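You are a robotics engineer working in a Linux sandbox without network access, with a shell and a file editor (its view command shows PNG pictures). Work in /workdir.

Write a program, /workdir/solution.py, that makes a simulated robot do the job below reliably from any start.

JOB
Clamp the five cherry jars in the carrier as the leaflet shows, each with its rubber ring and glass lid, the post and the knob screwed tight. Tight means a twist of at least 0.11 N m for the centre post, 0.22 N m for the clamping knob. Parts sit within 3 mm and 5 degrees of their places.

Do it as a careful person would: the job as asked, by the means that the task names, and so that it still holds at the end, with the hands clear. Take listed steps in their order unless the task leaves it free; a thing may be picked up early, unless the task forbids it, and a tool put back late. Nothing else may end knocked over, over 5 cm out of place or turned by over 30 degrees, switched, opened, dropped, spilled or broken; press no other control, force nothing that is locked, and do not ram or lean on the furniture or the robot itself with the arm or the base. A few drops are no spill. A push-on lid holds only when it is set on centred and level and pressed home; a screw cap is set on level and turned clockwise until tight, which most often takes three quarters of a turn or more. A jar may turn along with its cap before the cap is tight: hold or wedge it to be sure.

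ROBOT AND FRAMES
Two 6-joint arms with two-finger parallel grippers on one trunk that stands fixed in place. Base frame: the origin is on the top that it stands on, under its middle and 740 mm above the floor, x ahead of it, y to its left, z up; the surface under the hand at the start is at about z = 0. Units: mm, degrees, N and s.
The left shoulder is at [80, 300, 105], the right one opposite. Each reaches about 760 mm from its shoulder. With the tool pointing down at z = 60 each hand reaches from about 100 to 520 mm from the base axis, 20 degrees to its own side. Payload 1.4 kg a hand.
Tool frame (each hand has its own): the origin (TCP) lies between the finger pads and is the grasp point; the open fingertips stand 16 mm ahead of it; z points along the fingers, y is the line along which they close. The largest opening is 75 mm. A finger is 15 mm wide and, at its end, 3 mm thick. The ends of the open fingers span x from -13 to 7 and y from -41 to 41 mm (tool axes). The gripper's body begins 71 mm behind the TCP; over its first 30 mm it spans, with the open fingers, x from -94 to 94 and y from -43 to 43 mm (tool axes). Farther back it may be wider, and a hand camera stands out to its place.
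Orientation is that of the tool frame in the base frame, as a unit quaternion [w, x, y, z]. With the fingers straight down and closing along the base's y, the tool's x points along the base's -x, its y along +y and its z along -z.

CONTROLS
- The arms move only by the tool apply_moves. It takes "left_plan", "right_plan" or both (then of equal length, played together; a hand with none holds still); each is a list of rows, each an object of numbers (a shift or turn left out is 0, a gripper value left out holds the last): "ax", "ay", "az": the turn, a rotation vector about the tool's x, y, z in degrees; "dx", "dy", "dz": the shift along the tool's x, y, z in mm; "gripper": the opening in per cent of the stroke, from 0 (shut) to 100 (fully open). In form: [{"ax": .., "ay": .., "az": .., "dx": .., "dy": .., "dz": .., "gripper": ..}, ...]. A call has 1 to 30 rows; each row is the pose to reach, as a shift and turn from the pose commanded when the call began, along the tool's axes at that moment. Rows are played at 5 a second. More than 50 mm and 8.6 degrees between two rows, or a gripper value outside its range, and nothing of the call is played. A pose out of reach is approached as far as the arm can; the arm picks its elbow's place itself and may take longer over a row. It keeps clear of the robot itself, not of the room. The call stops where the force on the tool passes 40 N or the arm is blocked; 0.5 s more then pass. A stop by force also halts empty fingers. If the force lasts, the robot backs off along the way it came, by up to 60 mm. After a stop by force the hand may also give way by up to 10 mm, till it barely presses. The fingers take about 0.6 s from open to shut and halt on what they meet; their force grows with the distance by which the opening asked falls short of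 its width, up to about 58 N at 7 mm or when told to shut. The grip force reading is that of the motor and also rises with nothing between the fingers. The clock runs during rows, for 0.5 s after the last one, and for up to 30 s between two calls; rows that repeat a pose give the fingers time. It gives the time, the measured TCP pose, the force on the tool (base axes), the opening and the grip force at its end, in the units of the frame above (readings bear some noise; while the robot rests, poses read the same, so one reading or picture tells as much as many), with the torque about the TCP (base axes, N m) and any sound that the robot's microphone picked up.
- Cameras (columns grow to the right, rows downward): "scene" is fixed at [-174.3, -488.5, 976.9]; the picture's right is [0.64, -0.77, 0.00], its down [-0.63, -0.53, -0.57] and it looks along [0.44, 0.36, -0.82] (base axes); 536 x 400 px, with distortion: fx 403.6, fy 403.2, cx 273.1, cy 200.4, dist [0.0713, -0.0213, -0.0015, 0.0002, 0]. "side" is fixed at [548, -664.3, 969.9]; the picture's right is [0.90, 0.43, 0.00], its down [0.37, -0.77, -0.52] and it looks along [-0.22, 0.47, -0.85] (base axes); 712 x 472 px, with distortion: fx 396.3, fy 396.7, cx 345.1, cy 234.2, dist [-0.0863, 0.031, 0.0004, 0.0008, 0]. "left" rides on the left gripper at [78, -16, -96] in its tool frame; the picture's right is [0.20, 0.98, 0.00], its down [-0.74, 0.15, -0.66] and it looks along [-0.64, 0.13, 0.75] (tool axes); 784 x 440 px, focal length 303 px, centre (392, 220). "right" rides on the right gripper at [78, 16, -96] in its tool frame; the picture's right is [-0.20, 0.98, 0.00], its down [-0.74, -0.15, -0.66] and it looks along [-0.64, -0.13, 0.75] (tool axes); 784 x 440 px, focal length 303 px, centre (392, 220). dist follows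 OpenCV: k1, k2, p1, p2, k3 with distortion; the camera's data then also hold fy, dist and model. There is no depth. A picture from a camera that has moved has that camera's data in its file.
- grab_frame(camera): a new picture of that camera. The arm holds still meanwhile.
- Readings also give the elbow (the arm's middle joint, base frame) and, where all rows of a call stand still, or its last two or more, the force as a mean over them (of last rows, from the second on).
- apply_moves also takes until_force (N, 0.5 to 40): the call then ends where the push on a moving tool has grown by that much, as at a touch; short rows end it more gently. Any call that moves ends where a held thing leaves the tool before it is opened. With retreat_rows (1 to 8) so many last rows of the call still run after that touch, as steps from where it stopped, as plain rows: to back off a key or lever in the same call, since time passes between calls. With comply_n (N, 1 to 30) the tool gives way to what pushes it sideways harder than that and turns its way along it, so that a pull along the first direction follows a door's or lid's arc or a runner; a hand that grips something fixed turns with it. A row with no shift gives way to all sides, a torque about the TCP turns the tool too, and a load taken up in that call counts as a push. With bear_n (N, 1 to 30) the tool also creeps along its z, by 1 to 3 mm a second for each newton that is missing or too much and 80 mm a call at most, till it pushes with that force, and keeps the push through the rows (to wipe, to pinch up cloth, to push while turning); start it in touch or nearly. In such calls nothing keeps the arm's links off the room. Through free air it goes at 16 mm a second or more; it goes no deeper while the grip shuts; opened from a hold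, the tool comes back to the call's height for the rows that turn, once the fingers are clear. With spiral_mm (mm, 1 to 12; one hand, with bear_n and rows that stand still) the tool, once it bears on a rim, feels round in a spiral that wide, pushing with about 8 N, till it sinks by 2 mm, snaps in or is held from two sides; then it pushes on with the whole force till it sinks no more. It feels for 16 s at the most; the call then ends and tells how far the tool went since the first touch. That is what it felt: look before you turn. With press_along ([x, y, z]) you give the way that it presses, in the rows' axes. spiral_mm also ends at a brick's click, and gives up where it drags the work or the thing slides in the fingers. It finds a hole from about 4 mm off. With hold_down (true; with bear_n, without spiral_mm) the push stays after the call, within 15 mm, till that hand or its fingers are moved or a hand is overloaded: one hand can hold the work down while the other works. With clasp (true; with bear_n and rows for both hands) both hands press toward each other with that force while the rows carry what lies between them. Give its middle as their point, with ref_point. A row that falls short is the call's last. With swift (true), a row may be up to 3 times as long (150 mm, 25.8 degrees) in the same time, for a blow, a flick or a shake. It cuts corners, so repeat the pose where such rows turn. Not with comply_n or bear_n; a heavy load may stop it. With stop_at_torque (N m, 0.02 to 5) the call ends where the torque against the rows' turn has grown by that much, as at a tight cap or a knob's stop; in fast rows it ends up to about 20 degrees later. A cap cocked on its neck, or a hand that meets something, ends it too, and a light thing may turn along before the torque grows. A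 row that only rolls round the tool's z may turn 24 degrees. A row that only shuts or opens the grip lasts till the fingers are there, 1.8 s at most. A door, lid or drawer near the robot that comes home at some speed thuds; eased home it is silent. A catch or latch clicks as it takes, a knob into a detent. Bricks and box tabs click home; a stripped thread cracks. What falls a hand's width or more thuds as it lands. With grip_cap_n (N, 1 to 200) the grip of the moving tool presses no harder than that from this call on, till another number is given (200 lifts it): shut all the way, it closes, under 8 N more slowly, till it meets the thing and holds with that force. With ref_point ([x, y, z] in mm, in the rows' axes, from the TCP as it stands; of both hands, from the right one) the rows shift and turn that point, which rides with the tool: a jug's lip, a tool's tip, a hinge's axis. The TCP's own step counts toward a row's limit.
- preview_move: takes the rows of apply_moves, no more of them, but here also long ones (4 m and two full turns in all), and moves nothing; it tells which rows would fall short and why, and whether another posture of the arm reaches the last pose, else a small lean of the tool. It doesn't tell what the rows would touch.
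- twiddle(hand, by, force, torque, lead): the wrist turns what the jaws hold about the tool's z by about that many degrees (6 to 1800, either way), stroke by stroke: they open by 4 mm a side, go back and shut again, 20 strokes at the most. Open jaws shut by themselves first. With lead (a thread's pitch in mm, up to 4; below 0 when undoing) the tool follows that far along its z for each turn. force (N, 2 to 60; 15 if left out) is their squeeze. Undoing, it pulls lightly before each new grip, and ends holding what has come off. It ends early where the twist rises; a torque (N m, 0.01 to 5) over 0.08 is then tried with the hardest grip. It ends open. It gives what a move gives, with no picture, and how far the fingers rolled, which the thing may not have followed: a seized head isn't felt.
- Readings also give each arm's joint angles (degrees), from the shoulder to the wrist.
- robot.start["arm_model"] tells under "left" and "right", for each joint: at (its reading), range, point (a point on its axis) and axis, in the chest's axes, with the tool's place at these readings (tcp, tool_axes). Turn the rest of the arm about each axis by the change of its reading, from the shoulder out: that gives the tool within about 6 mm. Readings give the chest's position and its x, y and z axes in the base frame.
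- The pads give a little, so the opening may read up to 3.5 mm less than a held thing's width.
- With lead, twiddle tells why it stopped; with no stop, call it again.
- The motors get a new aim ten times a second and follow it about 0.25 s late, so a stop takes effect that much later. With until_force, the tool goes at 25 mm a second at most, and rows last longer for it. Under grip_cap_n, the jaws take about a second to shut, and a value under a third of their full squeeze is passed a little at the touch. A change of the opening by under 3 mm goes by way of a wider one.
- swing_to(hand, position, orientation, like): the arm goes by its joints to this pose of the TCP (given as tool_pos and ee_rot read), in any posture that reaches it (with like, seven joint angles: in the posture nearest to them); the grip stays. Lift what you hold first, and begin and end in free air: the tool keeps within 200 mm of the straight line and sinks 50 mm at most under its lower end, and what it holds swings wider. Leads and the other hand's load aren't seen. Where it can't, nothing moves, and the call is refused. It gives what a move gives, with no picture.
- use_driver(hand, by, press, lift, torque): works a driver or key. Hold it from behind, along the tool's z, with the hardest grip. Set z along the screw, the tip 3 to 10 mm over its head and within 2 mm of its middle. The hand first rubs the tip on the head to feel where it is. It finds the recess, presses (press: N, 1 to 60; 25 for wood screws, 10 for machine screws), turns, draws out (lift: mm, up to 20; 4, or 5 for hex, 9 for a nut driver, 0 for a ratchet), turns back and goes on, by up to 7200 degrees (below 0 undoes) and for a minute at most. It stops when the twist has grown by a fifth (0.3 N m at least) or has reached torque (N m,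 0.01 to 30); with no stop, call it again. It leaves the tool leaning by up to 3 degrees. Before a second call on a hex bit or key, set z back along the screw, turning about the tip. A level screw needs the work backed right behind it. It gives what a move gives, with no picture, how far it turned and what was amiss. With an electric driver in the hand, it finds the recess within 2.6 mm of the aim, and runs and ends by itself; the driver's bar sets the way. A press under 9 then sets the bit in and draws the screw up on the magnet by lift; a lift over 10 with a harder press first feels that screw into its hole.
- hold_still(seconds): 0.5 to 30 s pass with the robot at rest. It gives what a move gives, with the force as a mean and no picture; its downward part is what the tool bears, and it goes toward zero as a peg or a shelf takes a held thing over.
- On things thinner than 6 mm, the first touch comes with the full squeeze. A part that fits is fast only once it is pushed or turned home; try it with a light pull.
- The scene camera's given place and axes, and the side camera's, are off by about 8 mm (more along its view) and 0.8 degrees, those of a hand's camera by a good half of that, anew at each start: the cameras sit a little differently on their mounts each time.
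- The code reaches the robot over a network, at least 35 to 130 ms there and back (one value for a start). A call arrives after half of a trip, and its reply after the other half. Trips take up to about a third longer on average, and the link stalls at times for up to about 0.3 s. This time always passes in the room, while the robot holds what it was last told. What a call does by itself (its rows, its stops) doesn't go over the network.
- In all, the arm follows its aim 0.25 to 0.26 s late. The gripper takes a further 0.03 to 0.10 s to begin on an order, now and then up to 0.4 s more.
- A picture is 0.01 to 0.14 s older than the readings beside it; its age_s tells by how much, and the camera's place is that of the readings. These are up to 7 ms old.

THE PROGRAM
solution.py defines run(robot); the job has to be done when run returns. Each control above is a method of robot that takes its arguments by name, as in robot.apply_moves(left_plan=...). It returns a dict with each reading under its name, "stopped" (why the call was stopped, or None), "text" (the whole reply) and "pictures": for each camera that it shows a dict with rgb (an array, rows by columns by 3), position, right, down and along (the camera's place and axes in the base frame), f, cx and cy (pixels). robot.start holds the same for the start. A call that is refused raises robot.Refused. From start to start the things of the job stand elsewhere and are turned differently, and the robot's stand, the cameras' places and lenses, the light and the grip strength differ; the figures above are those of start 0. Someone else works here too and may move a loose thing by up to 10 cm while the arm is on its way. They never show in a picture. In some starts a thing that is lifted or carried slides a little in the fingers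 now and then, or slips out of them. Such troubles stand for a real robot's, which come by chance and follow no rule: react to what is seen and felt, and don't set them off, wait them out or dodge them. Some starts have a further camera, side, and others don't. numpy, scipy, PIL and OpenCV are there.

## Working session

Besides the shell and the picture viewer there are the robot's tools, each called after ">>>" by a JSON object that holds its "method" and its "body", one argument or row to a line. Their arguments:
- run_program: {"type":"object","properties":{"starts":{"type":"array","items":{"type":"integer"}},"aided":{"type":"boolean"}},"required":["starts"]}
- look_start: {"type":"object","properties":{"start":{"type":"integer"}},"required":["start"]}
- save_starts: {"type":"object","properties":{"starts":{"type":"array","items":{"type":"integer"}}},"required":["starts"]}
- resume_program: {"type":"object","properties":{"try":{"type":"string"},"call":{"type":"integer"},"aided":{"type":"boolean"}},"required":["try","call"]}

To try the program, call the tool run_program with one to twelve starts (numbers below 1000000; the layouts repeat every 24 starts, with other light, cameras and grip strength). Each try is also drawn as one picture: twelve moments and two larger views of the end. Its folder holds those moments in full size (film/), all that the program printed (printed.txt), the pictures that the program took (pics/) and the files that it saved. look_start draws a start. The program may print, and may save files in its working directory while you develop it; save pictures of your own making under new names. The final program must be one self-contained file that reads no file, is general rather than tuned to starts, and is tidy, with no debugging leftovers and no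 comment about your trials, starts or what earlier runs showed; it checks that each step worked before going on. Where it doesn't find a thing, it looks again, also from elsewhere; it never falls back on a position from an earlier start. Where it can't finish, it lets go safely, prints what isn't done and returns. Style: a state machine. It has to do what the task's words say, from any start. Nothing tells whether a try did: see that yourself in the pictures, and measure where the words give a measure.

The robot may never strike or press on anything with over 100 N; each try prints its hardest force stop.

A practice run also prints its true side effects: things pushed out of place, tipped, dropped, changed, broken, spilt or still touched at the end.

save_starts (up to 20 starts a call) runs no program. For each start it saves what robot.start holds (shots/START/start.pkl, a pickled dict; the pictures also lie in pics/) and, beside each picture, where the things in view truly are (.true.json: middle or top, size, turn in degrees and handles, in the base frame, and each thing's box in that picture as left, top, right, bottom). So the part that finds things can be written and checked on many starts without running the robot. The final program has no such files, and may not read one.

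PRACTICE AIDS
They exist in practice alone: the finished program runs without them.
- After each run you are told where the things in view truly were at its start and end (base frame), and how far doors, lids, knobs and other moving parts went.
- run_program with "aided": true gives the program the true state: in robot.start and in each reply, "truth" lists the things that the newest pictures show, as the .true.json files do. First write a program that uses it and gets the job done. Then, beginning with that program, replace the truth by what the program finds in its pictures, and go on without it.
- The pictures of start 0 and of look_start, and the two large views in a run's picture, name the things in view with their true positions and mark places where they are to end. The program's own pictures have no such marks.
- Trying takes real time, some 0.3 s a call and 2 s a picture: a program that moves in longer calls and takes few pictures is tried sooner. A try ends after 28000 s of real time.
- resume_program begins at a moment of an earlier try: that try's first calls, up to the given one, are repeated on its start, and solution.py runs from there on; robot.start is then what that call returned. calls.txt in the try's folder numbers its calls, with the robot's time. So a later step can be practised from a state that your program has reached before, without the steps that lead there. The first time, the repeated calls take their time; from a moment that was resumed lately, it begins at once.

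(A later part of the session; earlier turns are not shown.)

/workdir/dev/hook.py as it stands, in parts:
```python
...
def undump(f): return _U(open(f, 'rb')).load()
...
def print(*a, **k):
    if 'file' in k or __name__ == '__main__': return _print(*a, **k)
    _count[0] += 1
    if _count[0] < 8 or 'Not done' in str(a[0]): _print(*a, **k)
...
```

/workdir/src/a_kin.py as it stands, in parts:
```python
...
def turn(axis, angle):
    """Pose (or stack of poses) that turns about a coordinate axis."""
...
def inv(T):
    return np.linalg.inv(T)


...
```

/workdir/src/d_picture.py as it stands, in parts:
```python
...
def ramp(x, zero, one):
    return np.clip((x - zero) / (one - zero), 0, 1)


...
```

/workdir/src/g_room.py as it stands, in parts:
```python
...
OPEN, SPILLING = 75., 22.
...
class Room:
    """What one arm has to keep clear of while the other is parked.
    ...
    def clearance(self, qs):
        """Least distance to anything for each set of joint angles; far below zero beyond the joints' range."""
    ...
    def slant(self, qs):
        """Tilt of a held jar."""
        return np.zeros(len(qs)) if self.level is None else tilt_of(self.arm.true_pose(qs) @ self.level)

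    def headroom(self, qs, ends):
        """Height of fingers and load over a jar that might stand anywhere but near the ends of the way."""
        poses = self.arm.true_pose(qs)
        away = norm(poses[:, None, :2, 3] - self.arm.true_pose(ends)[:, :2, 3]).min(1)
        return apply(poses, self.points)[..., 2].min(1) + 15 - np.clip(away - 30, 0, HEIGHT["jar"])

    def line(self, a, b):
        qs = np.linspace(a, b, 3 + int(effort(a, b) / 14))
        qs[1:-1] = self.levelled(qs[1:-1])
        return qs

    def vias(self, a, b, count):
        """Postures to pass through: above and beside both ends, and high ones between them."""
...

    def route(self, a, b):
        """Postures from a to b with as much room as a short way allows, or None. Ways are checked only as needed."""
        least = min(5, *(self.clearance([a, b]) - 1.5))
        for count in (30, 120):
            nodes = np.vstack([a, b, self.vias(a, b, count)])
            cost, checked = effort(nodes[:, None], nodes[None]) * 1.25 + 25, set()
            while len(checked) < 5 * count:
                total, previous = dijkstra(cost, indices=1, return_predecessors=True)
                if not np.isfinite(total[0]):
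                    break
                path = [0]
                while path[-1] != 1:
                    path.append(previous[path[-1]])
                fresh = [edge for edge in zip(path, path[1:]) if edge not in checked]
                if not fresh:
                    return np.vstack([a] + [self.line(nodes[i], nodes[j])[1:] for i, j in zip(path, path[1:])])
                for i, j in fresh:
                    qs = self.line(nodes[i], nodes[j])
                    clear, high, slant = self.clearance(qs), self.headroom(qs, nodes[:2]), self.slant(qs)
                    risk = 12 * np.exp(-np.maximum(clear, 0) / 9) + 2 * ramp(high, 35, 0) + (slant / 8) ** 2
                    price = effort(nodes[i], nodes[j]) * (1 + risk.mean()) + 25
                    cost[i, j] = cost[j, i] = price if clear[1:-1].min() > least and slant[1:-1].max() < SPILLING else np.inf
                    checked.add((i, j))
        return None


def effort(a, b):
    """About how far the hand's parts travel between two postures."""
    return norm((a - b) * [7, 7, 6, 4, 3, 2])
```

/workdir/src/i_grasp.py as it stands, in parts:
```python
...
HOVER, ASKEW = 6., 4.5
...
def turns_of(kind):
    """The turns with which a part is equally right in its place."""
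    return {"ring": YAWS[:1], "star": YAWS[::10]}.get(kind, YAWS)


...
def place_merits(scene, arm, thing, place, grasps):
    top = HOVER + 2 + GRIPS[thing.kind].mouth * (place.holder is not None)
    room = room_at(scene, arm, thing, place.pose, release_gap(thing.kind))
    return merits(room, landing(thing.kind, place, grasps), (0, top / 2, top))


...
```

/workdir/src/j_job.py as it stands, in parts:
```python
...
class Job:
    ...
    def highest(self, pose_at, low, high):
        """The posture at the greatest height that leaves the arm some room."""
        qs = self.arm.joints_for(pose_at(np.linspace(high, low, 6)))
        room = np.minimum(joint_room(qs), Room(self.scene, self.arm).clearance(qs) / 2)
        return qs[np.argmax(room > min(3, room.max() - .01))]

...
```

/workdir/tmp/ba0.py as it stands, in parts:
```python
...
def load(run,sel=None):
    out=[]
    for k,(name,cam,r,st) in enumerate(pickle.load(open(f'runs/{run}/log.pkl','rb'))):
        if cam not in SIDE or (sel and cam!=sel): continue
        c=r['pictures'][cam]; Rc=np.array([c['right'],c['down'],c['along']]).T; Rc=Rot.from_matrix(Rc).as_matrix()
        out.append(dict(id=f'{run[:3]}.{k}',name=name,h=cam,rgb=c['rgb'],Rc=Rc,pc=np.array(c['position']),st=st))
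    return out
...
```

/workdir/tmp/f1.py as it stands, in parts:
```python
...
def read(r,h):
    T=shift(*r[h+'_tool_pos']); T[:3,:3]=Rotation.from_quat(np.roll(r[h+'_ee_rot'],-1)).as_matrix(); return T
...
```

```bash
cd /workdir && grep -B6 -A3 "no clear way" runs/025_start68/trace.txt | cut -c1-150 | head -40;  grep -B6 -A3 "no clear way" runs/025_start67/trace.txt | cut -c1-150 | head -24; cat > tmp/q7.py <<'E'
exec(open('dev/load.py').read())
for f in sys.argv[1:]:
    job,n,name=undump('runs/'+f); sc,arm,thing,place=job.scene,job.arm,job.thing,job.place
    turns=turns_of(thing.kind); hover=job.mouth+HOVER
    table = place_merits(sc, arm, thing, place, turn(Z, turns) @ inv(thing.local)); job.turn=turns[table.argmax()]
    goal=job.highest(job.placing,hover,hover+20); room=Room(sc,arm)
    print(f,arm.q,goal,room.clearance([arm.q,goal]),room.slant(np.array([arm.q,goal])),table.max())
    qs=room.line(arm.q,goal); print(np.round(room.clearance(qs)),np.round(room.slant(qs)))
    t0=time.time(); r=room.route(arm.q,goal); print(r is not None and len(r),time.time()-t0, len(room.vias(arm.q,goal,30)),len(room.vias(arm.q,goal,120)))
E
ls runs/025_start68/ck0{26,34,37}*carry* runs/025_start67/*recover*
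```

```text
  261 3r hand[0.7 -0.1 -1.1 -0.0 0.3 0.1] F[-2 -2 0] Tz -0.01 gap 75.2/0  
  262 3r hand[-1.2 -0.7 -3.0 -0.1 0.2 -0.0] F[1 -2 -1] Tz 0.06 gap 75.2/0  
  263 2r hand[0.1 0.3 -0.7 0.0 0.1 -0.1] F[0 0 -0] Tz -0.01 gap 55.2/33  
  264 5r rel[-527.8 185.6 12.0] tilt 0.6 yaw 81 F[-1 -1 -3] Tz -0.01 gap 55.2/32  
  265 LOOK seen rel[-528.3 184.7 12.6] tilt 0.6 yaw 81 j inhand[-0.8 -0.0 -1.4 -0.1 0.2 -0.1]
265 CARRY jar  t=514 cpu=99
TROUBLE there is no clear way
265 RECOVER jar  t=514 cpu=119
  266 4r rel[-528.7 184.7 25.2] tilt 0.6 yaw 81 F[-0 -0 -3] Tz -0.02 gap 55.2/33  
  267 LOOK seen rel[-528.6 184.7 25.3] tilt 0.6 yaw 81 j inhand[-0.8 -0.0 -1.4 -0.1 0.2 -0.1]
267 CARRY jar  t=535 cpu=119
TROUBLE there is no clear way
267 RECOVER jar  t=535 cpu=139
  268 4r rel[-528.9 184.8 37.8] tilt 0.5 yaw 81 F[-1 -1 -3] Tz 0.02 gap 55.2/32  
  269 LOOK seen rel[-528.9 184.8 37.8] tilt 0.5 yaw 81 j inhand[-0.8 0.0 -1.4 -0.1 0.2 -0.1]
--
  343 5r hand[0.9 0.3 -0.4 0.2 -0.1 -0.2] F[-0 0 1] Tz -0.02 gap 74.4/0  
  344 LOOK seen hand[0.8 0.4 -0.6 0.2 -0.1 -0.2] rrrj 
  345 2r hand[1.5 -0.6 -1.6 -0.4 -0.1 -0.1] F[-1 -0 0] Tz 0.00 gap 55.2/36  
  346 5r rel[-260.2 -269.4 15.2] tilt 0.3 yaw 153 F[-0 -0 -4] Tz 0.00 gap 55.2/36  
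  347 LOOK seen rel[-260.1 -267.9 15.4] tilt 0.4 yaw 153 rrrrrj inhand[0.6 -0.1 -1.8 -0.1 0.1 -0.1]
347 CARRY jar  t=701 cpu=174
TROUBLE there is no clear way
347 RECOVER jar  t=701 cpu=186
  348 4r rel[-259.9 -267.9 28.4] tilt 0.3 yaw 153 F[-1 0 -3] Tz -0.02 gap 55.2/37  
  349 LOOK seen rel[-259.9 -267.7 28.2] tilt 0.4 yaw 153 rrrrrj inhand[0.5 -0.0 -1.8 -0.2 0.0 -0.1]
349 CARRY jar  t=716 cpu=187
TROUBLE there is no clear way
349 RECOVER jar  t=716 cpu=199
  350 4r rel[-260.1 -267.7 41.0] tilt 0.4 yaw 153 F[-0 -0 -4] Tz 0.02 gap 55.2/36  
  351 LOOK seen rel[-260.0 -267.7 41.0] tilt 0.4 yaw 153 rrrrrj inhand[0.5 -0.0 -1.8 -0.2 0.0 -0.1]
--
  373 5r hand[-0.0 -0.1 0.7 -0.0 0.1 -0.1] F[1 1 0] Tz 0.00 gap 75.2/0  
  374 LOOK seen hand[0.1 -0.1 0.6 0.0 0.1 -0.2] rrrj 
  375 2r hand[0.3 -0.4 0.3 -0.0 0.4 -0.2] F[-3 -1 1] Tz -0.05 gap 55.2/33  
  376 5r rel[-259.0 -266.3 14.3] tilt 0.2 yaw -27 F[0 -0 -4] Tz 0.01 gap 55.2/33  
  377 LOOK seen rel[-258.8 -266.2 14.6] tilt 0.3 yaw -27 rrrrrj inhand[-0.1 -0.1 -0.3 -0.4 -0.2 -0.2]
377 CARRY jar  t=775 cpu=207
TROUBLE there is no clear way
377 RECOVER jar  t=775 cpu=219
  227 5r hand[-1.2 0.6 -0.3 -0.0 0.2 0.2] F[0 0 0] Tz 0.02 gap 75.1/0  
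  228 LOOK seen hand[-0.1 -0.1 -0.7 -0.0 0.1 0.2] j 
  229 2r hand[-0.5 0.0 -1.6 -0.3 0.2 -0.0] F[-2 -3 1] Tz 0.03 gap 55.5/36  
  230 5r rel[-435.3 147.1 13.1] tilt 0.4 yaw 72 F[2 2 -4] Tz 0.03 gap 55.5/36  
  231 LOOK seen rel[-435.2 147.2 13.0] tilt 0.4 yaw 72 j inhand[0.5 0.2 -1.5 0.3 0.1 -0.0]
231 CARRY jar  t=449 cpu=81
TROUBLE there is no clear way
231 RECOVER jar  t=449 cpu=97
  232 4r rel[-434.9 147.0 25.6] tilt 0.4 yaw 72 F[1 1 -4] Tz 0.01 gap 55.5/36  
  233 LOOK seen rel[-435.0 147.0 25.6] tilt 0.4 yaw 72 j inhand[0.5 0.2 -1.5 0.3 0.1 -0.0]
233 CARRY jar  t=466 cpu=97
TROUBLE there is no clear way
233 RECOVER jar  t=466 cpu=113
  234 4r rel[-435.4 147.2 37.0] tilt 0.3 yaw 72 F[-0 0 -3] Tz 0.02 gap 55.5/36  
  235 LOOK seen rel[-435.4 147.2 37.0] tilt 0.3 yaw 72 j inhand[0.5 0.2 -1.5 0.3 0.1 -0.0]
runs/025_start67/ck0231_recover.pkl
runs/025_start67/ck0233_recover.pkl
runs/025_start68/ck0265_carry.pkl
runs/025_start68/ck0267_carry.pkl
runs/025_start68/ck0269_carry.pkl
runs/025_start68/ck0347_carry.pkl
runs/025_start68/ck0349_carry.pkl
runs/025_start68/ck0377_carry.pkl
runs/025_start68/ck0379_carry.pkl
```

```bash
cd /workdir && timeout 300 python tmp/q7.py 025_start68/ck0265_carry.pkl 025_start68/ck0347_carry.pkl 025_start67/ck0231_carry.pkl
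```

```text
025_start68/ck0265_carry.pkl [  55.11   34.85   72.45   69.68    9.72 -103.86] [-60.34  10.16 100.81  69.89  -7.51  78.07] [19.89 22.47] [0.65 0.04] 0.9211343526424248
[ 20.  21.  21.  16.   7.   4.   4.   5.  11.   6.   6.   7.   7.   8.   8.   8.   9.   9.   9.  10.  10.  10.  11.  11.  11.  12.  12.  13.  13.  13.  14.  14.  16.
  15.  15.  16.  16.  16.  17.  17.  19.  22.  27.  30.  25.  22.  16.  10.   4.  -1.  -8. -15. -21. -24. -25. -17. -11. -10. -16. -23. -25. -23. -15.  -8.  -1.   7.
  14.  22.] [1. 0. 0. 0. 0. 0. 0. 0. 0. 0. 0. 0. 0. 0. 0. 0. 0. 0. 0. 0. 0. 0. 0. 0. 0. 0. 0. 0. 0. 0. 0. 0. 0. 0. 0. 0. 0. 0. 0. 0. 0. 0. 0. 0. 0. 0. 0. 0. 0. 0. 0. 0. 0. 0. 0. 0.
 0. 0. 0. 0. 0. 0. 0. 0. 0. 0. 0. 0.]
False 17.437313079833984 34 51
025_start68/ck0347_carry.pkl [ 25.49   5.43 110.32  63.96   1.01  97.19] [-64.62  -8.02 117.28  69.69   2.13  88.38] [22.97 21.5 ] [0.42 0.04] 0.8697119574627209
[ 23.  24.  25.  25.  26.  27.  28.  28.  29.  30.  31.  31.  32.  32.  33.  34.  34.  35.  36.  36.  37.  32.  24.  15.   7.  -2. -10. -18. -22. -25. -18. -14. -15.
 -21. -24. -24. -16.  -8.   0.   2.   1.  -7.  -6.  -4.   4.  12.  18.  22.] [0. 0. 0. 0. 0. 0. 0. 0. 0. 0. 0. 0. 0. 0. 0. 0. 0. 0. 0. 0. 0. 0. 0. 0. 0. 0. 0. 0. 0. 0. 0. 0. 0. 0. 0. 0. 0. 0. 0. 0. 0. 0. 0. 0. 0. 0. 0. 0.]
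False 11.314535856246948 45 83
025_start67/ck0231_carry.pkl [ 47.51  21.64  90.38  67.27   0.93 -99.61] [-43.72  19.11  87.85  71.26   2.2   82.84] [20.65 21.64] [0.44 0.1 ] 0.9161991816444086
[ 21.  22.  22.  23.  23.  24.  25.  25.  26.  26.  27.  28.  28.  29.  29.  27.  27.  28.  30.  32.  33.  33.  34.  34.  34.  34.  34.  36.  31.  25.  18.  11.   5.
  -1.  -3.  -9. -13. -17. -22. -25. -22. -23. -22. -17. -19. -25. -26. -25. -27. -21. -15.  -7.   2.  12.  22.] [0. 0. 0. 0. 0. 0. 0. 0. 0. 0. 0. 0. 0. 0. 0. 0. 0. 0. 0. 0. 0. 0. 0. 0. 0. 0. 0. 0. 0. 0. 0. 0. 0. 0. 0. 0. 0. 0. 0. 0. 0. 0. 0. 0. 0. 0. 0. 0. 0. 0. 0. 0. 0. 0. 0.]
False 13.99429202079773 39 68
```

```bash
cd /workdir && python - <<'E'
s=open('src/g_room.py').read()
a=s.index("    def route(self, a, b):"); b=s.index("def effort(a, b):")
s=s[:a]+'''    def price(self, qs, ends, least):
        """What a straight piece of way costs in length and risk; inf if it is not clear."""
        clear, slant = self.clearance(qs), self.slant(qs)
        if clear[1:-1].min() < least or slant[1:-1].max() > SPILLING:
            return np.inf
        risk = 12 * np.exp(-np.maximum(clear, 0) / 9) + 2 * ramp(self.headroom(qs, ends), 35, 0) + (slant / 8) ** 2
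        return effort(qs[0], qs[-1]) * (1 + risk.mean()) + 25

    def route(self, a, b):
        """Postures from a to b with as much room as a short way allows, or None.

        Pieces are priced only as needed, and those not yet priced look less and less promising.
        """
        least = min(5, *(self.clearance([a, b]) - 1.5))
        for count in (30, 120):
            nodes = np.vstack([a, b, self.vias(a, b, count)])
            hopes = effort(nodes[:, None], nodes[None]) * 1.25 + 25
            prices = np.full_like(hopes, np.nan)
            for tries in range(4 * count):
                costs = np.where(np.isnan(prices), hopes * (1 + tries / 40), prices)
                total, previous = dijkstra(costs, indices=1, return_predecessors=True)
                if not np.isfinite(total[0]):
                    break
                path = [0]
                while path[-1] != 1:
                    path.append(previous[path[-1]])
                pieces = {(i, j): self.line(nodes[i], nodes[j]) for i, j in zip(path, path[1:])}
                fresh = [piece for piece in pieces if np.isnan(prices[piece])]
                if not fresh:
                    return np.vstack([a] + [qs[1:] for qs in pieces.values()])
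                for i, j in fresh:
                    prices[i, j] = prices[j, i] = self.price(pieces[i, j], nodes[:2], least)
        return None


'''+s[b:]
open('src/g_room.py','w').write(s)
E
sed -i 's/^    qs=room.line.*$//' tmp/q7.py; echo '    if r is not None: print(np.round(room.clearance(r)),np.round((arm.true_pose(r)@thing.local)[::4,:3,3]).tolist())' >> tmp/q7.py; timeout 300 python tmp/q7.py 025_start68/ck0265_carry.pkl 025_start68/ck0347_carry.pkl 025_start67/ck0231_carry.pkl
```

```text
025_start68/ck0265_carry.pkl [  55.11   34.85   72.45   69.68    9.72 -103.86] [-60.34  10.16 100.81  69.89  -7.51  78.07] [19.89 22.47] [0.65 0.04] 0.9211343526424248
81 2.004138708114624 34 51
[20. 22. 25. 27. 29. 31. 33. 36. 38. 40. 42. 44. 46. 48. 51. 53. 55. 57. 58. 58. 58. 58. 58. 58. 58. 58. 58. 58. 58. 58. 58. 58. 58. 58. 58. 58. 58. 58. 58. 58. 58. 58.
 58. 54. 48. 42. 36. 31. 26. 22. 17. 12.  9.  9.  9. 10. 11. 12. 13. 13. 14. 15. 15. 16. 14. 12. 11. 12. 14. 17. 21. 27. 33. 32. 29. 25. 23. 23. 23. 23. 22.] [[372.0, 620.0, 20.0], [372.0, 575.0, 29.0], [365.0, 532.0, 38.0], [353.0, 495.0, 46.0], [336.0, 462.0, 55.0], [316.0, 435.0, 63.0], [296.0, 414.0, 72.0], [307.0, 391.0, 74.0], [316.0, 366.0, 77.0], [324.0, 340.0, 79.0], [330.0, 314.0, 82.0], [334.0, 286.0, 85.0], [335.0, 257.0, 88.0], [334.0, 226.0, 91.0], [329.0, 195.0, 94.0], [320.0, 163.0, 98.0], [308.0, 131.0, 101.0], [291.0, 100.0, 105.0], [269.0, 70.0, 108.0], [270.0, 68.0, 78.0], [269.0, 70.0, 48.0]]
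025_start68/ck0347_carry.pkl [ 25.49   5.43 110.32  63.96   1.01  97.19] [-64.62  -8.02 117.28  69.69   2.13  88.38] [22.97 21.5 ] [0.42 0.04] 0.8697119574627209
69 1.1470718383789062 45 83
[23. 27. 31. 35. 39. 43. 46. 50. 54. 58. 58. 58. 58. 58. 58. 58. 58. 58. 58. 58. 58. 54. 49. 45. 41. 39. 39. 38. 39. 41. 42. 43. 44. 45. 42. 38. 33. 29. 28. 27. 28. 32.
 36. 41. 48. 31. 48. 41. 35. 29. 26. 22. 19. 20. 20. 21. 24. 28. 31. 34. 32. 29. 25. 22. 21. 21. 22. 22. 22.] [[312.0, 461.0, 23.0], [326.0, 429.0, 39.0], [334.0, 395.0, 54.0], [338.0, 361.0, 69.0], [336.0, 328.0, 84.0], [330.0, 296.0, 99.0], [319.0, 266.0, 113.0], [314.0, 235.0, 123.0], [320.0, 197.0, 128.0], [321.0, 156.0, 133.0], [317.0, 114.0, 138.0], [306.0, 70.0, 143.0], [275.0, 69.0, 137.0], [243.0, 86.0, 127.0], [217.0, 97.0, 116.0], [201.0, 105.0, 101.0], [201.0, 104.0, 75.0], [200.0, 105.0, 48.0]]
025_start67/ck0231_carry.pkl [ 47.51  21.64  90.38  67.27   0.93 -99.61] [-43.72  19.11  87.85  71.26   2.2   82.84] [20.65 21.64] [0.44 0.1 ] 0.9161991816444086
68 0.8605396747589111 39 68
[21. 26. 30. 35. 40. 45. 50. 50. 49. 51. 54. 58. 58. 58. 58. 58. 58. 58. 58. 58. 58. 58. 58. 58. 58. 58. 58. 58. 58. 58. 58. 58. 58. 58. 58. 58. 58. 58. 58. 58. 58. 55.
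 50. 46. 44. 42. 40. 39. 38. 33. 28. 23. 20. 18. 18. 18. 21. 27. 33. 32. 29. 26. 23. 22. 22. 22. 22. 22.] [[353.0, 548.0, 21.0], [375.0, 514.0, 40.0], [390.0, 479.0, 59.0], [400.0, 445.0, 78.0], [406.0, 412.0, 96.0], [424.0, 386.0, 112.0], [448.0, 361.0, 129.0], [473.0, 332.0, 147.0], [466.0, 296.0, 146.0], [449.0, 260.0, 139.0], [432.0, 228.0, 133.0], [415.0, 197.0, 128.0], [397.0, 166.0, 123.0], [377.0, 136.0, 117.0], [356.0, 106.0, 111.0], [348.0, 87.0, 95.0], [348.0, 87.0, 68.0]]
```

```bash
cd /workdir && for s in 59 60 65 67 69 70; do echo "== $s"; grep -E "^[0-9]+ (STRADDLE|TIGHTEN|TWIST|SEARCH)|OFFSET|TROUBLE" runs/025_start$s/trace.txt | cut -c1-60 | sed 's/OFFSET //; s/ cpu.*//' | tr '\n' '|' | sed 's/True //g; s/  */ /g'; echo; tail -6 runs/025_start$s/trace.txt | cut -c1-150; done
```

```text
== 59
[0.0 5.6 0.1 0.0] |88 STRADDLE post t=162|93 TIGHTEN post left pitch 0 22..-173 t=175|[0.7 0.5 0.2 0.0] [332 33 46]y-50t0|[0.8 0.5 0.1 0.0] [285 96 46]y-2t0|[0.6 0.4 0.0 0.0] [290 -30 46]y176t0|[0.6 0.4 0.1 0.0] [213 69 46]y39t0|[0.9 0.6 0.1 0.0] [216 -8 46]y-130t0|[0.4 -0.1 0.1 0.2] [287 100 76]y74t0|[1.0 -0.1 0.2 0.8] [210 71 76]y146t0|[1.3 0.2 0.1 0.3] [213 -13 76]y-141t0|[1.3 0.1 0.1 0.5] [293 -35 76]y-70t0|[1.5 -0.1 0.1 0.2] [338 32 76]y1t0|422 STRADDLE jar t=800|426 TWIST jar left pitch 0 310..245 t=808|twist 1 -70 [293 -37 76]y-70t0|[0.9 -0.2 0.1 0.0] [290 -30 84]y59t0|463 STRADDLE jar t=868|467 TWIST jar right pitch 8 115..22 t=876|twist 0 74 [286 101 76]y74t0|[0.5 -0.3 0.1 0.0] [332 33 84]y11t0|TROUBLE stopped in row 5 (right hand): the held thing left t|[0.8 -0.1 0.1 0.0] [215 -9 84]y107t0|[1.1 -0.2 0.2 0.0] [212 70 84]y155t0|TROUBLE the arm falls short of a pose|TROUBLE the arm falls short of a pose|[3.8 -2.1 2.2 0.0] [287 94 84]y-135t0|[1.3 -0.3 0.0 0.0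] [286 95 84]y-136t0|[1.1 1.1 0.0 0.3] |[1.4 0.6 0.0 0.0] |[0.0 8.4 0.1 0.0] |719 STRADDLE knob t=1260|724 TIGHTEN knob left pitch 16 14..-130 t=1271|
  824 2r hand[0.4 -0.2 -0.5] yaw 14 z 123.6 carrier[267.0 32.4 2.0] F[-0 0 -2] Tz -0.03 gap 45.1/0  
  825 LOOK seen hand[-0.2 -0.3 0.0] yaw 14 z 123.4 carrier[267.5 32.5 1.9] LLLSKRLLWP 
  826 6r hand[0.2 -0.9 30.1] yaw 14 z 123.4 carrier[267.5 32.5 1.9] F[-2 1 -1] Tz -0.04 gap 45.1/0  
826 CHOOSE   t=1513 cpu=298
826 FINISH carrier  t=1513 cpu=298
  827 17r rel[0.0 -0.0 -122.4] tilt 0.0 yaw 0 F[-0 -0 -1] Tz 0.01 gap 45.1/0  
== 60
[0.0 5.3 0.2 0.0] |70 STRADDLE post t=137|75 TIGHTEN post left pitch 0 7..-187 t=154|[0.3 0.5 0.1 0.0] [239 -10 46]y151t0|[0.8 0.3 0.1 0.0] [149 -97 46]y-26t0|[1.0 0.6 0.0 0.0] [163 -21 46]y-120t0|[1.2 0.6 0.1 0.0] [216 -135 46]y-31t0|[0.9 0.3 0.1 0.0] [272 -79 46]y-177t0|[0.8 0.2 0.0 0.3] [145 -100 76]y-154t0|[1.2 0.2 0.0 0.4] [217 -141 76]y-82t0|[1.3 -0.0 0.1 0.5] [159 -17 76]y133t0|[1.0 -0.3 0.1 0.4] [278 -81 76]y-10t0|[1.2 -0.2 0.0 0.3] [241 -7 76]y62t0|406 STRADDLE jar t=796|410 TWIST jar left pitch 16 331..238 t=803|twist 0 -82 [217 -141 76]y-82t0|[0.4 -0.1 0.0 0.0] [239 -9 84]y165t0|[0.8 -0.2 0.0 0.0] [162 -22 84]y128t0|[0.8 0.0 0.1 0.0] [150 -97 84]y-17t0|[0.6 -0.1 0.1 0.0] [217 -136 84]y-41t0|[1.0 -0.3 0.0 0.0] [271 -79 84]y-84t0|[1.0 0.7 0.1 0.0] |[0.7 0.4 0.0 0.0] |[0.9 8.0 2.6 0.0] |638 STRADDLE knob t=1160|642 TIGHTEN knob right pitch 0 130..-65 t=1167|
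  720 2r hand[0.5 0.1 -0.8] yaw 128 z 123.8 carrier[207.7 -65.9 62.2] F[1 2 2] Tz -0.03 gap 45.1/0  
  721 LOOK seen hand[-0.0 0.3 0.4] yaw 128 z 122.9 carrier[208.0 -66.0 62.2] LKSLLP 
  722 7r hand[-1.3 3.2 30.8] yaw 129 z 122.9 carrier[208.0 -66.0 62.2] F[-2 -1 -1] Tz 0.02 gap 45.1/0  
722 CHOOSE   t=1392 cpu=255
722 FINISH carrier  t=1392 cpu=255
  723 28r rel[-0.0 0.0 -122.4] tilt 0.0 yaw 0 F[2 0 1] Tz -0.01 gap 45.1/0  
== 65
[0.0 5.4 0.1 0.0] |70 STRADDLE post t=148|76 TIGHTEN post left pitch 0 36..-158 t=167|[0.5 0.5 0.0 0.0] [272 88 46]y-98t0|[0.5 0.6 0.0 0.0] [391 49 46]y152t0|[0.8 0.6 0.1 0.0] [345 112 46]y83t0|[0.9 0.7 0.1 0.0] [345 -14 46]y3t0|[1.0 0.5 0.1 0.0] [272 12 46]y-105t0|[0.0 0.2 0.1 0.2] [347 116 76]y72t0|[0.5 -0.4 0.2 1.0] [267 91 76]y145t0|[0.3 0.0 0.1 0.3] [268 9 76]y-144t0|[1.2 3.9 7.9 2.0] [346 -19 79]y-69t8|TROUBLE the fingers missed the ring|[1.3 -0.3 0.1 1.3] [395 48 76]y-1t0|446 STRADDLE jar t=876|450 TWIST jar left pitch 0 331..252 t=884|twist 1 -71 [347 -16 76]y-71t0|[0.3 -0.1 0.1 0.0] [391 50 84]y-99t0|[1.4 -0.5 0.1 0.0] [345 -12 84]y-118t0|[0.4 -0.3 0.1 0.0] [272 12 84]y-165t0|[0.7 -0.2 0.0 0.0] [271 89 84]y141t0|[0.2 -0.0 0.0 0.0] [345 111 84]y171t0|[1.0 1.1 0.1 0.2] |[0.3 0.2 0.0 0.0] |[0.0 8.3 0.0 0.0] |672 STRADDLE knob t=1235|677 TIGHTEN knob left pitch 16 22..-122 t=1247|
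  778 2r hand[-0.1 -1.1 -0.7] yaw 21 z 123.7 carrier[325.3 50.3 -0.0] F[-1 1 -0] Tz -0.01 gap 45.1/0  
  779 LOOK seen hand[-0.2 -0.8 -0.2] yaw 21 z 123.5 carrier[325.3 50.1 0.0] LLLSRRRLWK 
  780 6r hand[-0.0 -1.2 30.6] yaw 21 z 123.5 carrier[325.3 50.1 0.0] F[-2 2 -2] Tz -0.01 gap 45.1/0  
780 CHOOSE   t=1499 cpu=282
780 FINISH carrier  t=1499 cpu=282
  781 16r rel[0.0 -0.0 -122.4] tilt 0.0 yaw -0 F[1 1 1] Tz 0.01 gap 45.1/0  
== 67
[0.0 6.6 0.1 0.0] |70 STRADDLE post t=132|75 TIGHTEN post left pitch 0 50..-144 t=145|[0.8 0.5 0.0 0.0] [272 188 46]y168t0|[0.8 0.5 0.0 0.0] [392 149 46]y-139t0|[0.6 0.6 0.1 0.0] [345 212 46]y-105t0|TROUBLE there is no clear way|TROUBLE there is no clear way|[0.8 0.6 0.1 0.0] [345 88 46]y-173t0|[1.2 0.6 0.1 0.0] [272 112 46]y47t0|[0.8 -0.7 0.2 1.0] [269 191 76]y143t0|[1.1 -0.1 0.2 1.0] [268 109 76]y-145t0|[0.9 -0.1 0.2 1.8] [347 218 76]y74t0|[0.5 -0.0 0.1 0.7] [347 84 76]y-72t0|[0.8 0.1 0.2 0.0] [395 150 76]y0t0|[0.4 -0.2 0.1 0.0] [345 88 84]y135t0|[0.4 -0.3 0.1 0.0] [391 149 84]y-95t0|[0.6 -0.3 0.1 0.0] [271 188 84]y-21t0|[1.6 -0.4 0.1 0.0] [271 110 84]y14t0|[1.4 -0.2 0.0 0.0] [346 212 84]y162t0|[1.4 1.0 0.1 0.2] |[1.3 0.8 0.0 0.0] |[0.0 7.9 0.1 0.0] |692 STRADDLE knob t=1225|696 TIGHTEN knob left pitch 0 50..-144 t=1232|
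  772 2r hand[-0.5 -0.8 0.5] yaw 44 z 123.1 carrier[326.4 151.2 72.0] F[2 -1 1] Tz -0.01 gap 45.1/0  
  773 LOOK seen hand[-0.3 -0.2 0.9] yaw 44 z 122.9 carrier[326.2 150.8 71.8] LLSWKRLLP 
  774 7r hand[1.8 0.7 29.8] yaw 44 z 122.9 carrier[326.2 150.8 71.8] F[-0 0 -2] Tz -0.01 gap 45.1/0  
774 CHOOSE   t=1449 cpu=309
774 FINISH carrier  t=1449 cpu=309
  775 14r rel[0.0 0.0 -122.4] tilt 0.0 yaw -0 F[1 -0 -1] Tz 0.00 gap 45.1/0  
== 69
[0.0 5.2 0.2 0.0] |69 STRADDLE post t=135|74 TIGHTEN post left pitch 0 29..-166 t=152|[0.8 0.5 0.1 0.0] [244 93 46]y34t0|[1.0 0.6 0.1 0.0] [362 53 46]y41t0|[0.9 0.6 0.1 0.0] [317 115 46]y162t0|[1.0 0.5 0.2 0.0] [316 -9 46]y32t0|[0.5 0.7 0.1 0.0] [243 14 46]y172t0|[2.6 4.9 10.8 6.1] [243 94 81]y149t11|[0.6 0.0 0.1 3.2] [240 96 76]y146t0|[1.9 -0.5 0.1 0.6] [320 121 76]y71t0|[0.8 -0.0 0.2 0.4] [239 12 76]y-145t0|[1.3 -0.2 0.1 0.7] [318 -14 76]y-73t0|[1.2 -0.2 0.1 0.2] [366 51 76]y-1t0|[0.7 -0.0 0.1 0.0] [315 -10 84]y-148t0|[0.8 -0.2 0.1 0.0] [361 53 84]y58t0|[0.0 -0.2 0.1 0.0] [318 115 84]y-51t0|[0.6 -0.3 0.1 0.0] [244 92 84]y71t0|[0.6 -0.2 0.0 0.0] [243 15 84]y170t0|[0.5 1.1 0.0 0.1] |[1.6 0.7 0.0 0.0] |[0.0 8.6 0.1 0.0] |674 STRADDLE knob t=1207|678 TIGHTEN knob left pitch 16 29..-130 t=1215|
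  772 2r hand[0.7 0.3 0.2] yaw 28 z 123.7 carrier[295.4 50.4 -0.3] F[-1 2 -0] Tz -0.03 gap 45.2/0  
  773 LOOK seen hand[0.6 -0.0 0.6] yaw 28 z 123.7 carrier[295.5 50.6 -0.3] LLSWKLL 
  774 7r hand[3.8 1.4 30.4] yaw 28 z 123.7 carrier[295.5 50.6 -0.3] F[-2 3 -2] Tz -0.02 gap 45.2/0  
774 CHOOSE   t=1459 cpu=275
774 FINISH carrier  t=1459 cpu=275
  775 16r rel[0.0 -0.0 -122.4] tilt 0.0 yaw -0 F[1 0 -1] Tz 0.04 gap 45.2/0  
== 70
[0.0 5.3 0.1 0.0] |71 STRADDLE post t=145|77 TIGHTEN post left pitch 0 22..-173 t=163|[0.6 0.2 0.0 0.0] [279 -19 46]y-48t0|[0.7 0.5 0.1 0.0] [203 -29 46]y123t0|[0.4 0.4 0.1 0.0] [168 40 46]y117t0|[0.4 0.4 0.0 0.0] [292 58 46]y23t0|[0.5 0.6 0.2 0.0] [224 94 46]y17t0|[1.1 -0.3 0.1 1.3] [223 100 76]y99t0|[0.4 -0.3 0.3 1.2] [163 42 76]y170t0|[0.8 -0.2 0.1 0.2] [295 60 76]y26t0|[0.5 -0.3 0.0 1.0] [201 -33 76]y-118t0|[1.2 -0.3 0.1 1.1] [283 -21 76]y-46t0|406 STRADDLE jar t=787|410 TWIST jar left pitch 0 259..194 t=795|twist 0 -117 [201 -34 76]y-118t0|[0.3 -1.3 2.4 0.0] [224 95 84]y7t0|[0.8 -1.1 0.5 0.0] [168 41 84]y-103t0|[0.9 -0.5 0.1 0.0] [279 -18 84]y54t0|[0.9 -0.4 0.0 0.0] [204 -28 84]y126t0|[0.2 -0.3 0.2 0.0] [292 58 84]y28t0|[0.9 1.1 0.1 0.2] |[0.7 0.3 0.1 0.0] |[0.0 8.4 0.0 0.0] |633 STRADDLE knob t=1155|638 TIGHTEN knob left pitch 0 22..-173 t=1167|
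  715 2r hand[-0.6 -0.2 0.6] yaw 21 z 123.1 carrier[235.1 25.7 26.9] F[1 -2 1] Tz -0.05 gap 45.4/0  
  716 LOOK seen hand[-0.5 -0.6 1.4] yaw 21 z 122.6 carrier[235.1 26.0 27.1] LKLSLLLP 
  717 6r hand[-0.6 -0.7 31.0] yaw 21 z 122.6 carrier[235.1 26.0 27.1] F[-1 2 -1] Tz -0.05 gap 45.4/0  
717 CHOOSE   t=1397 cpu=273
717 FINISH carrier  t=1397 cpu=273
  718 18r rel[0.0 0.0 -122.4] tilt 0.0 yaw 0 F[1 2 3] Tz 0.01 gap 45.4/0  
```

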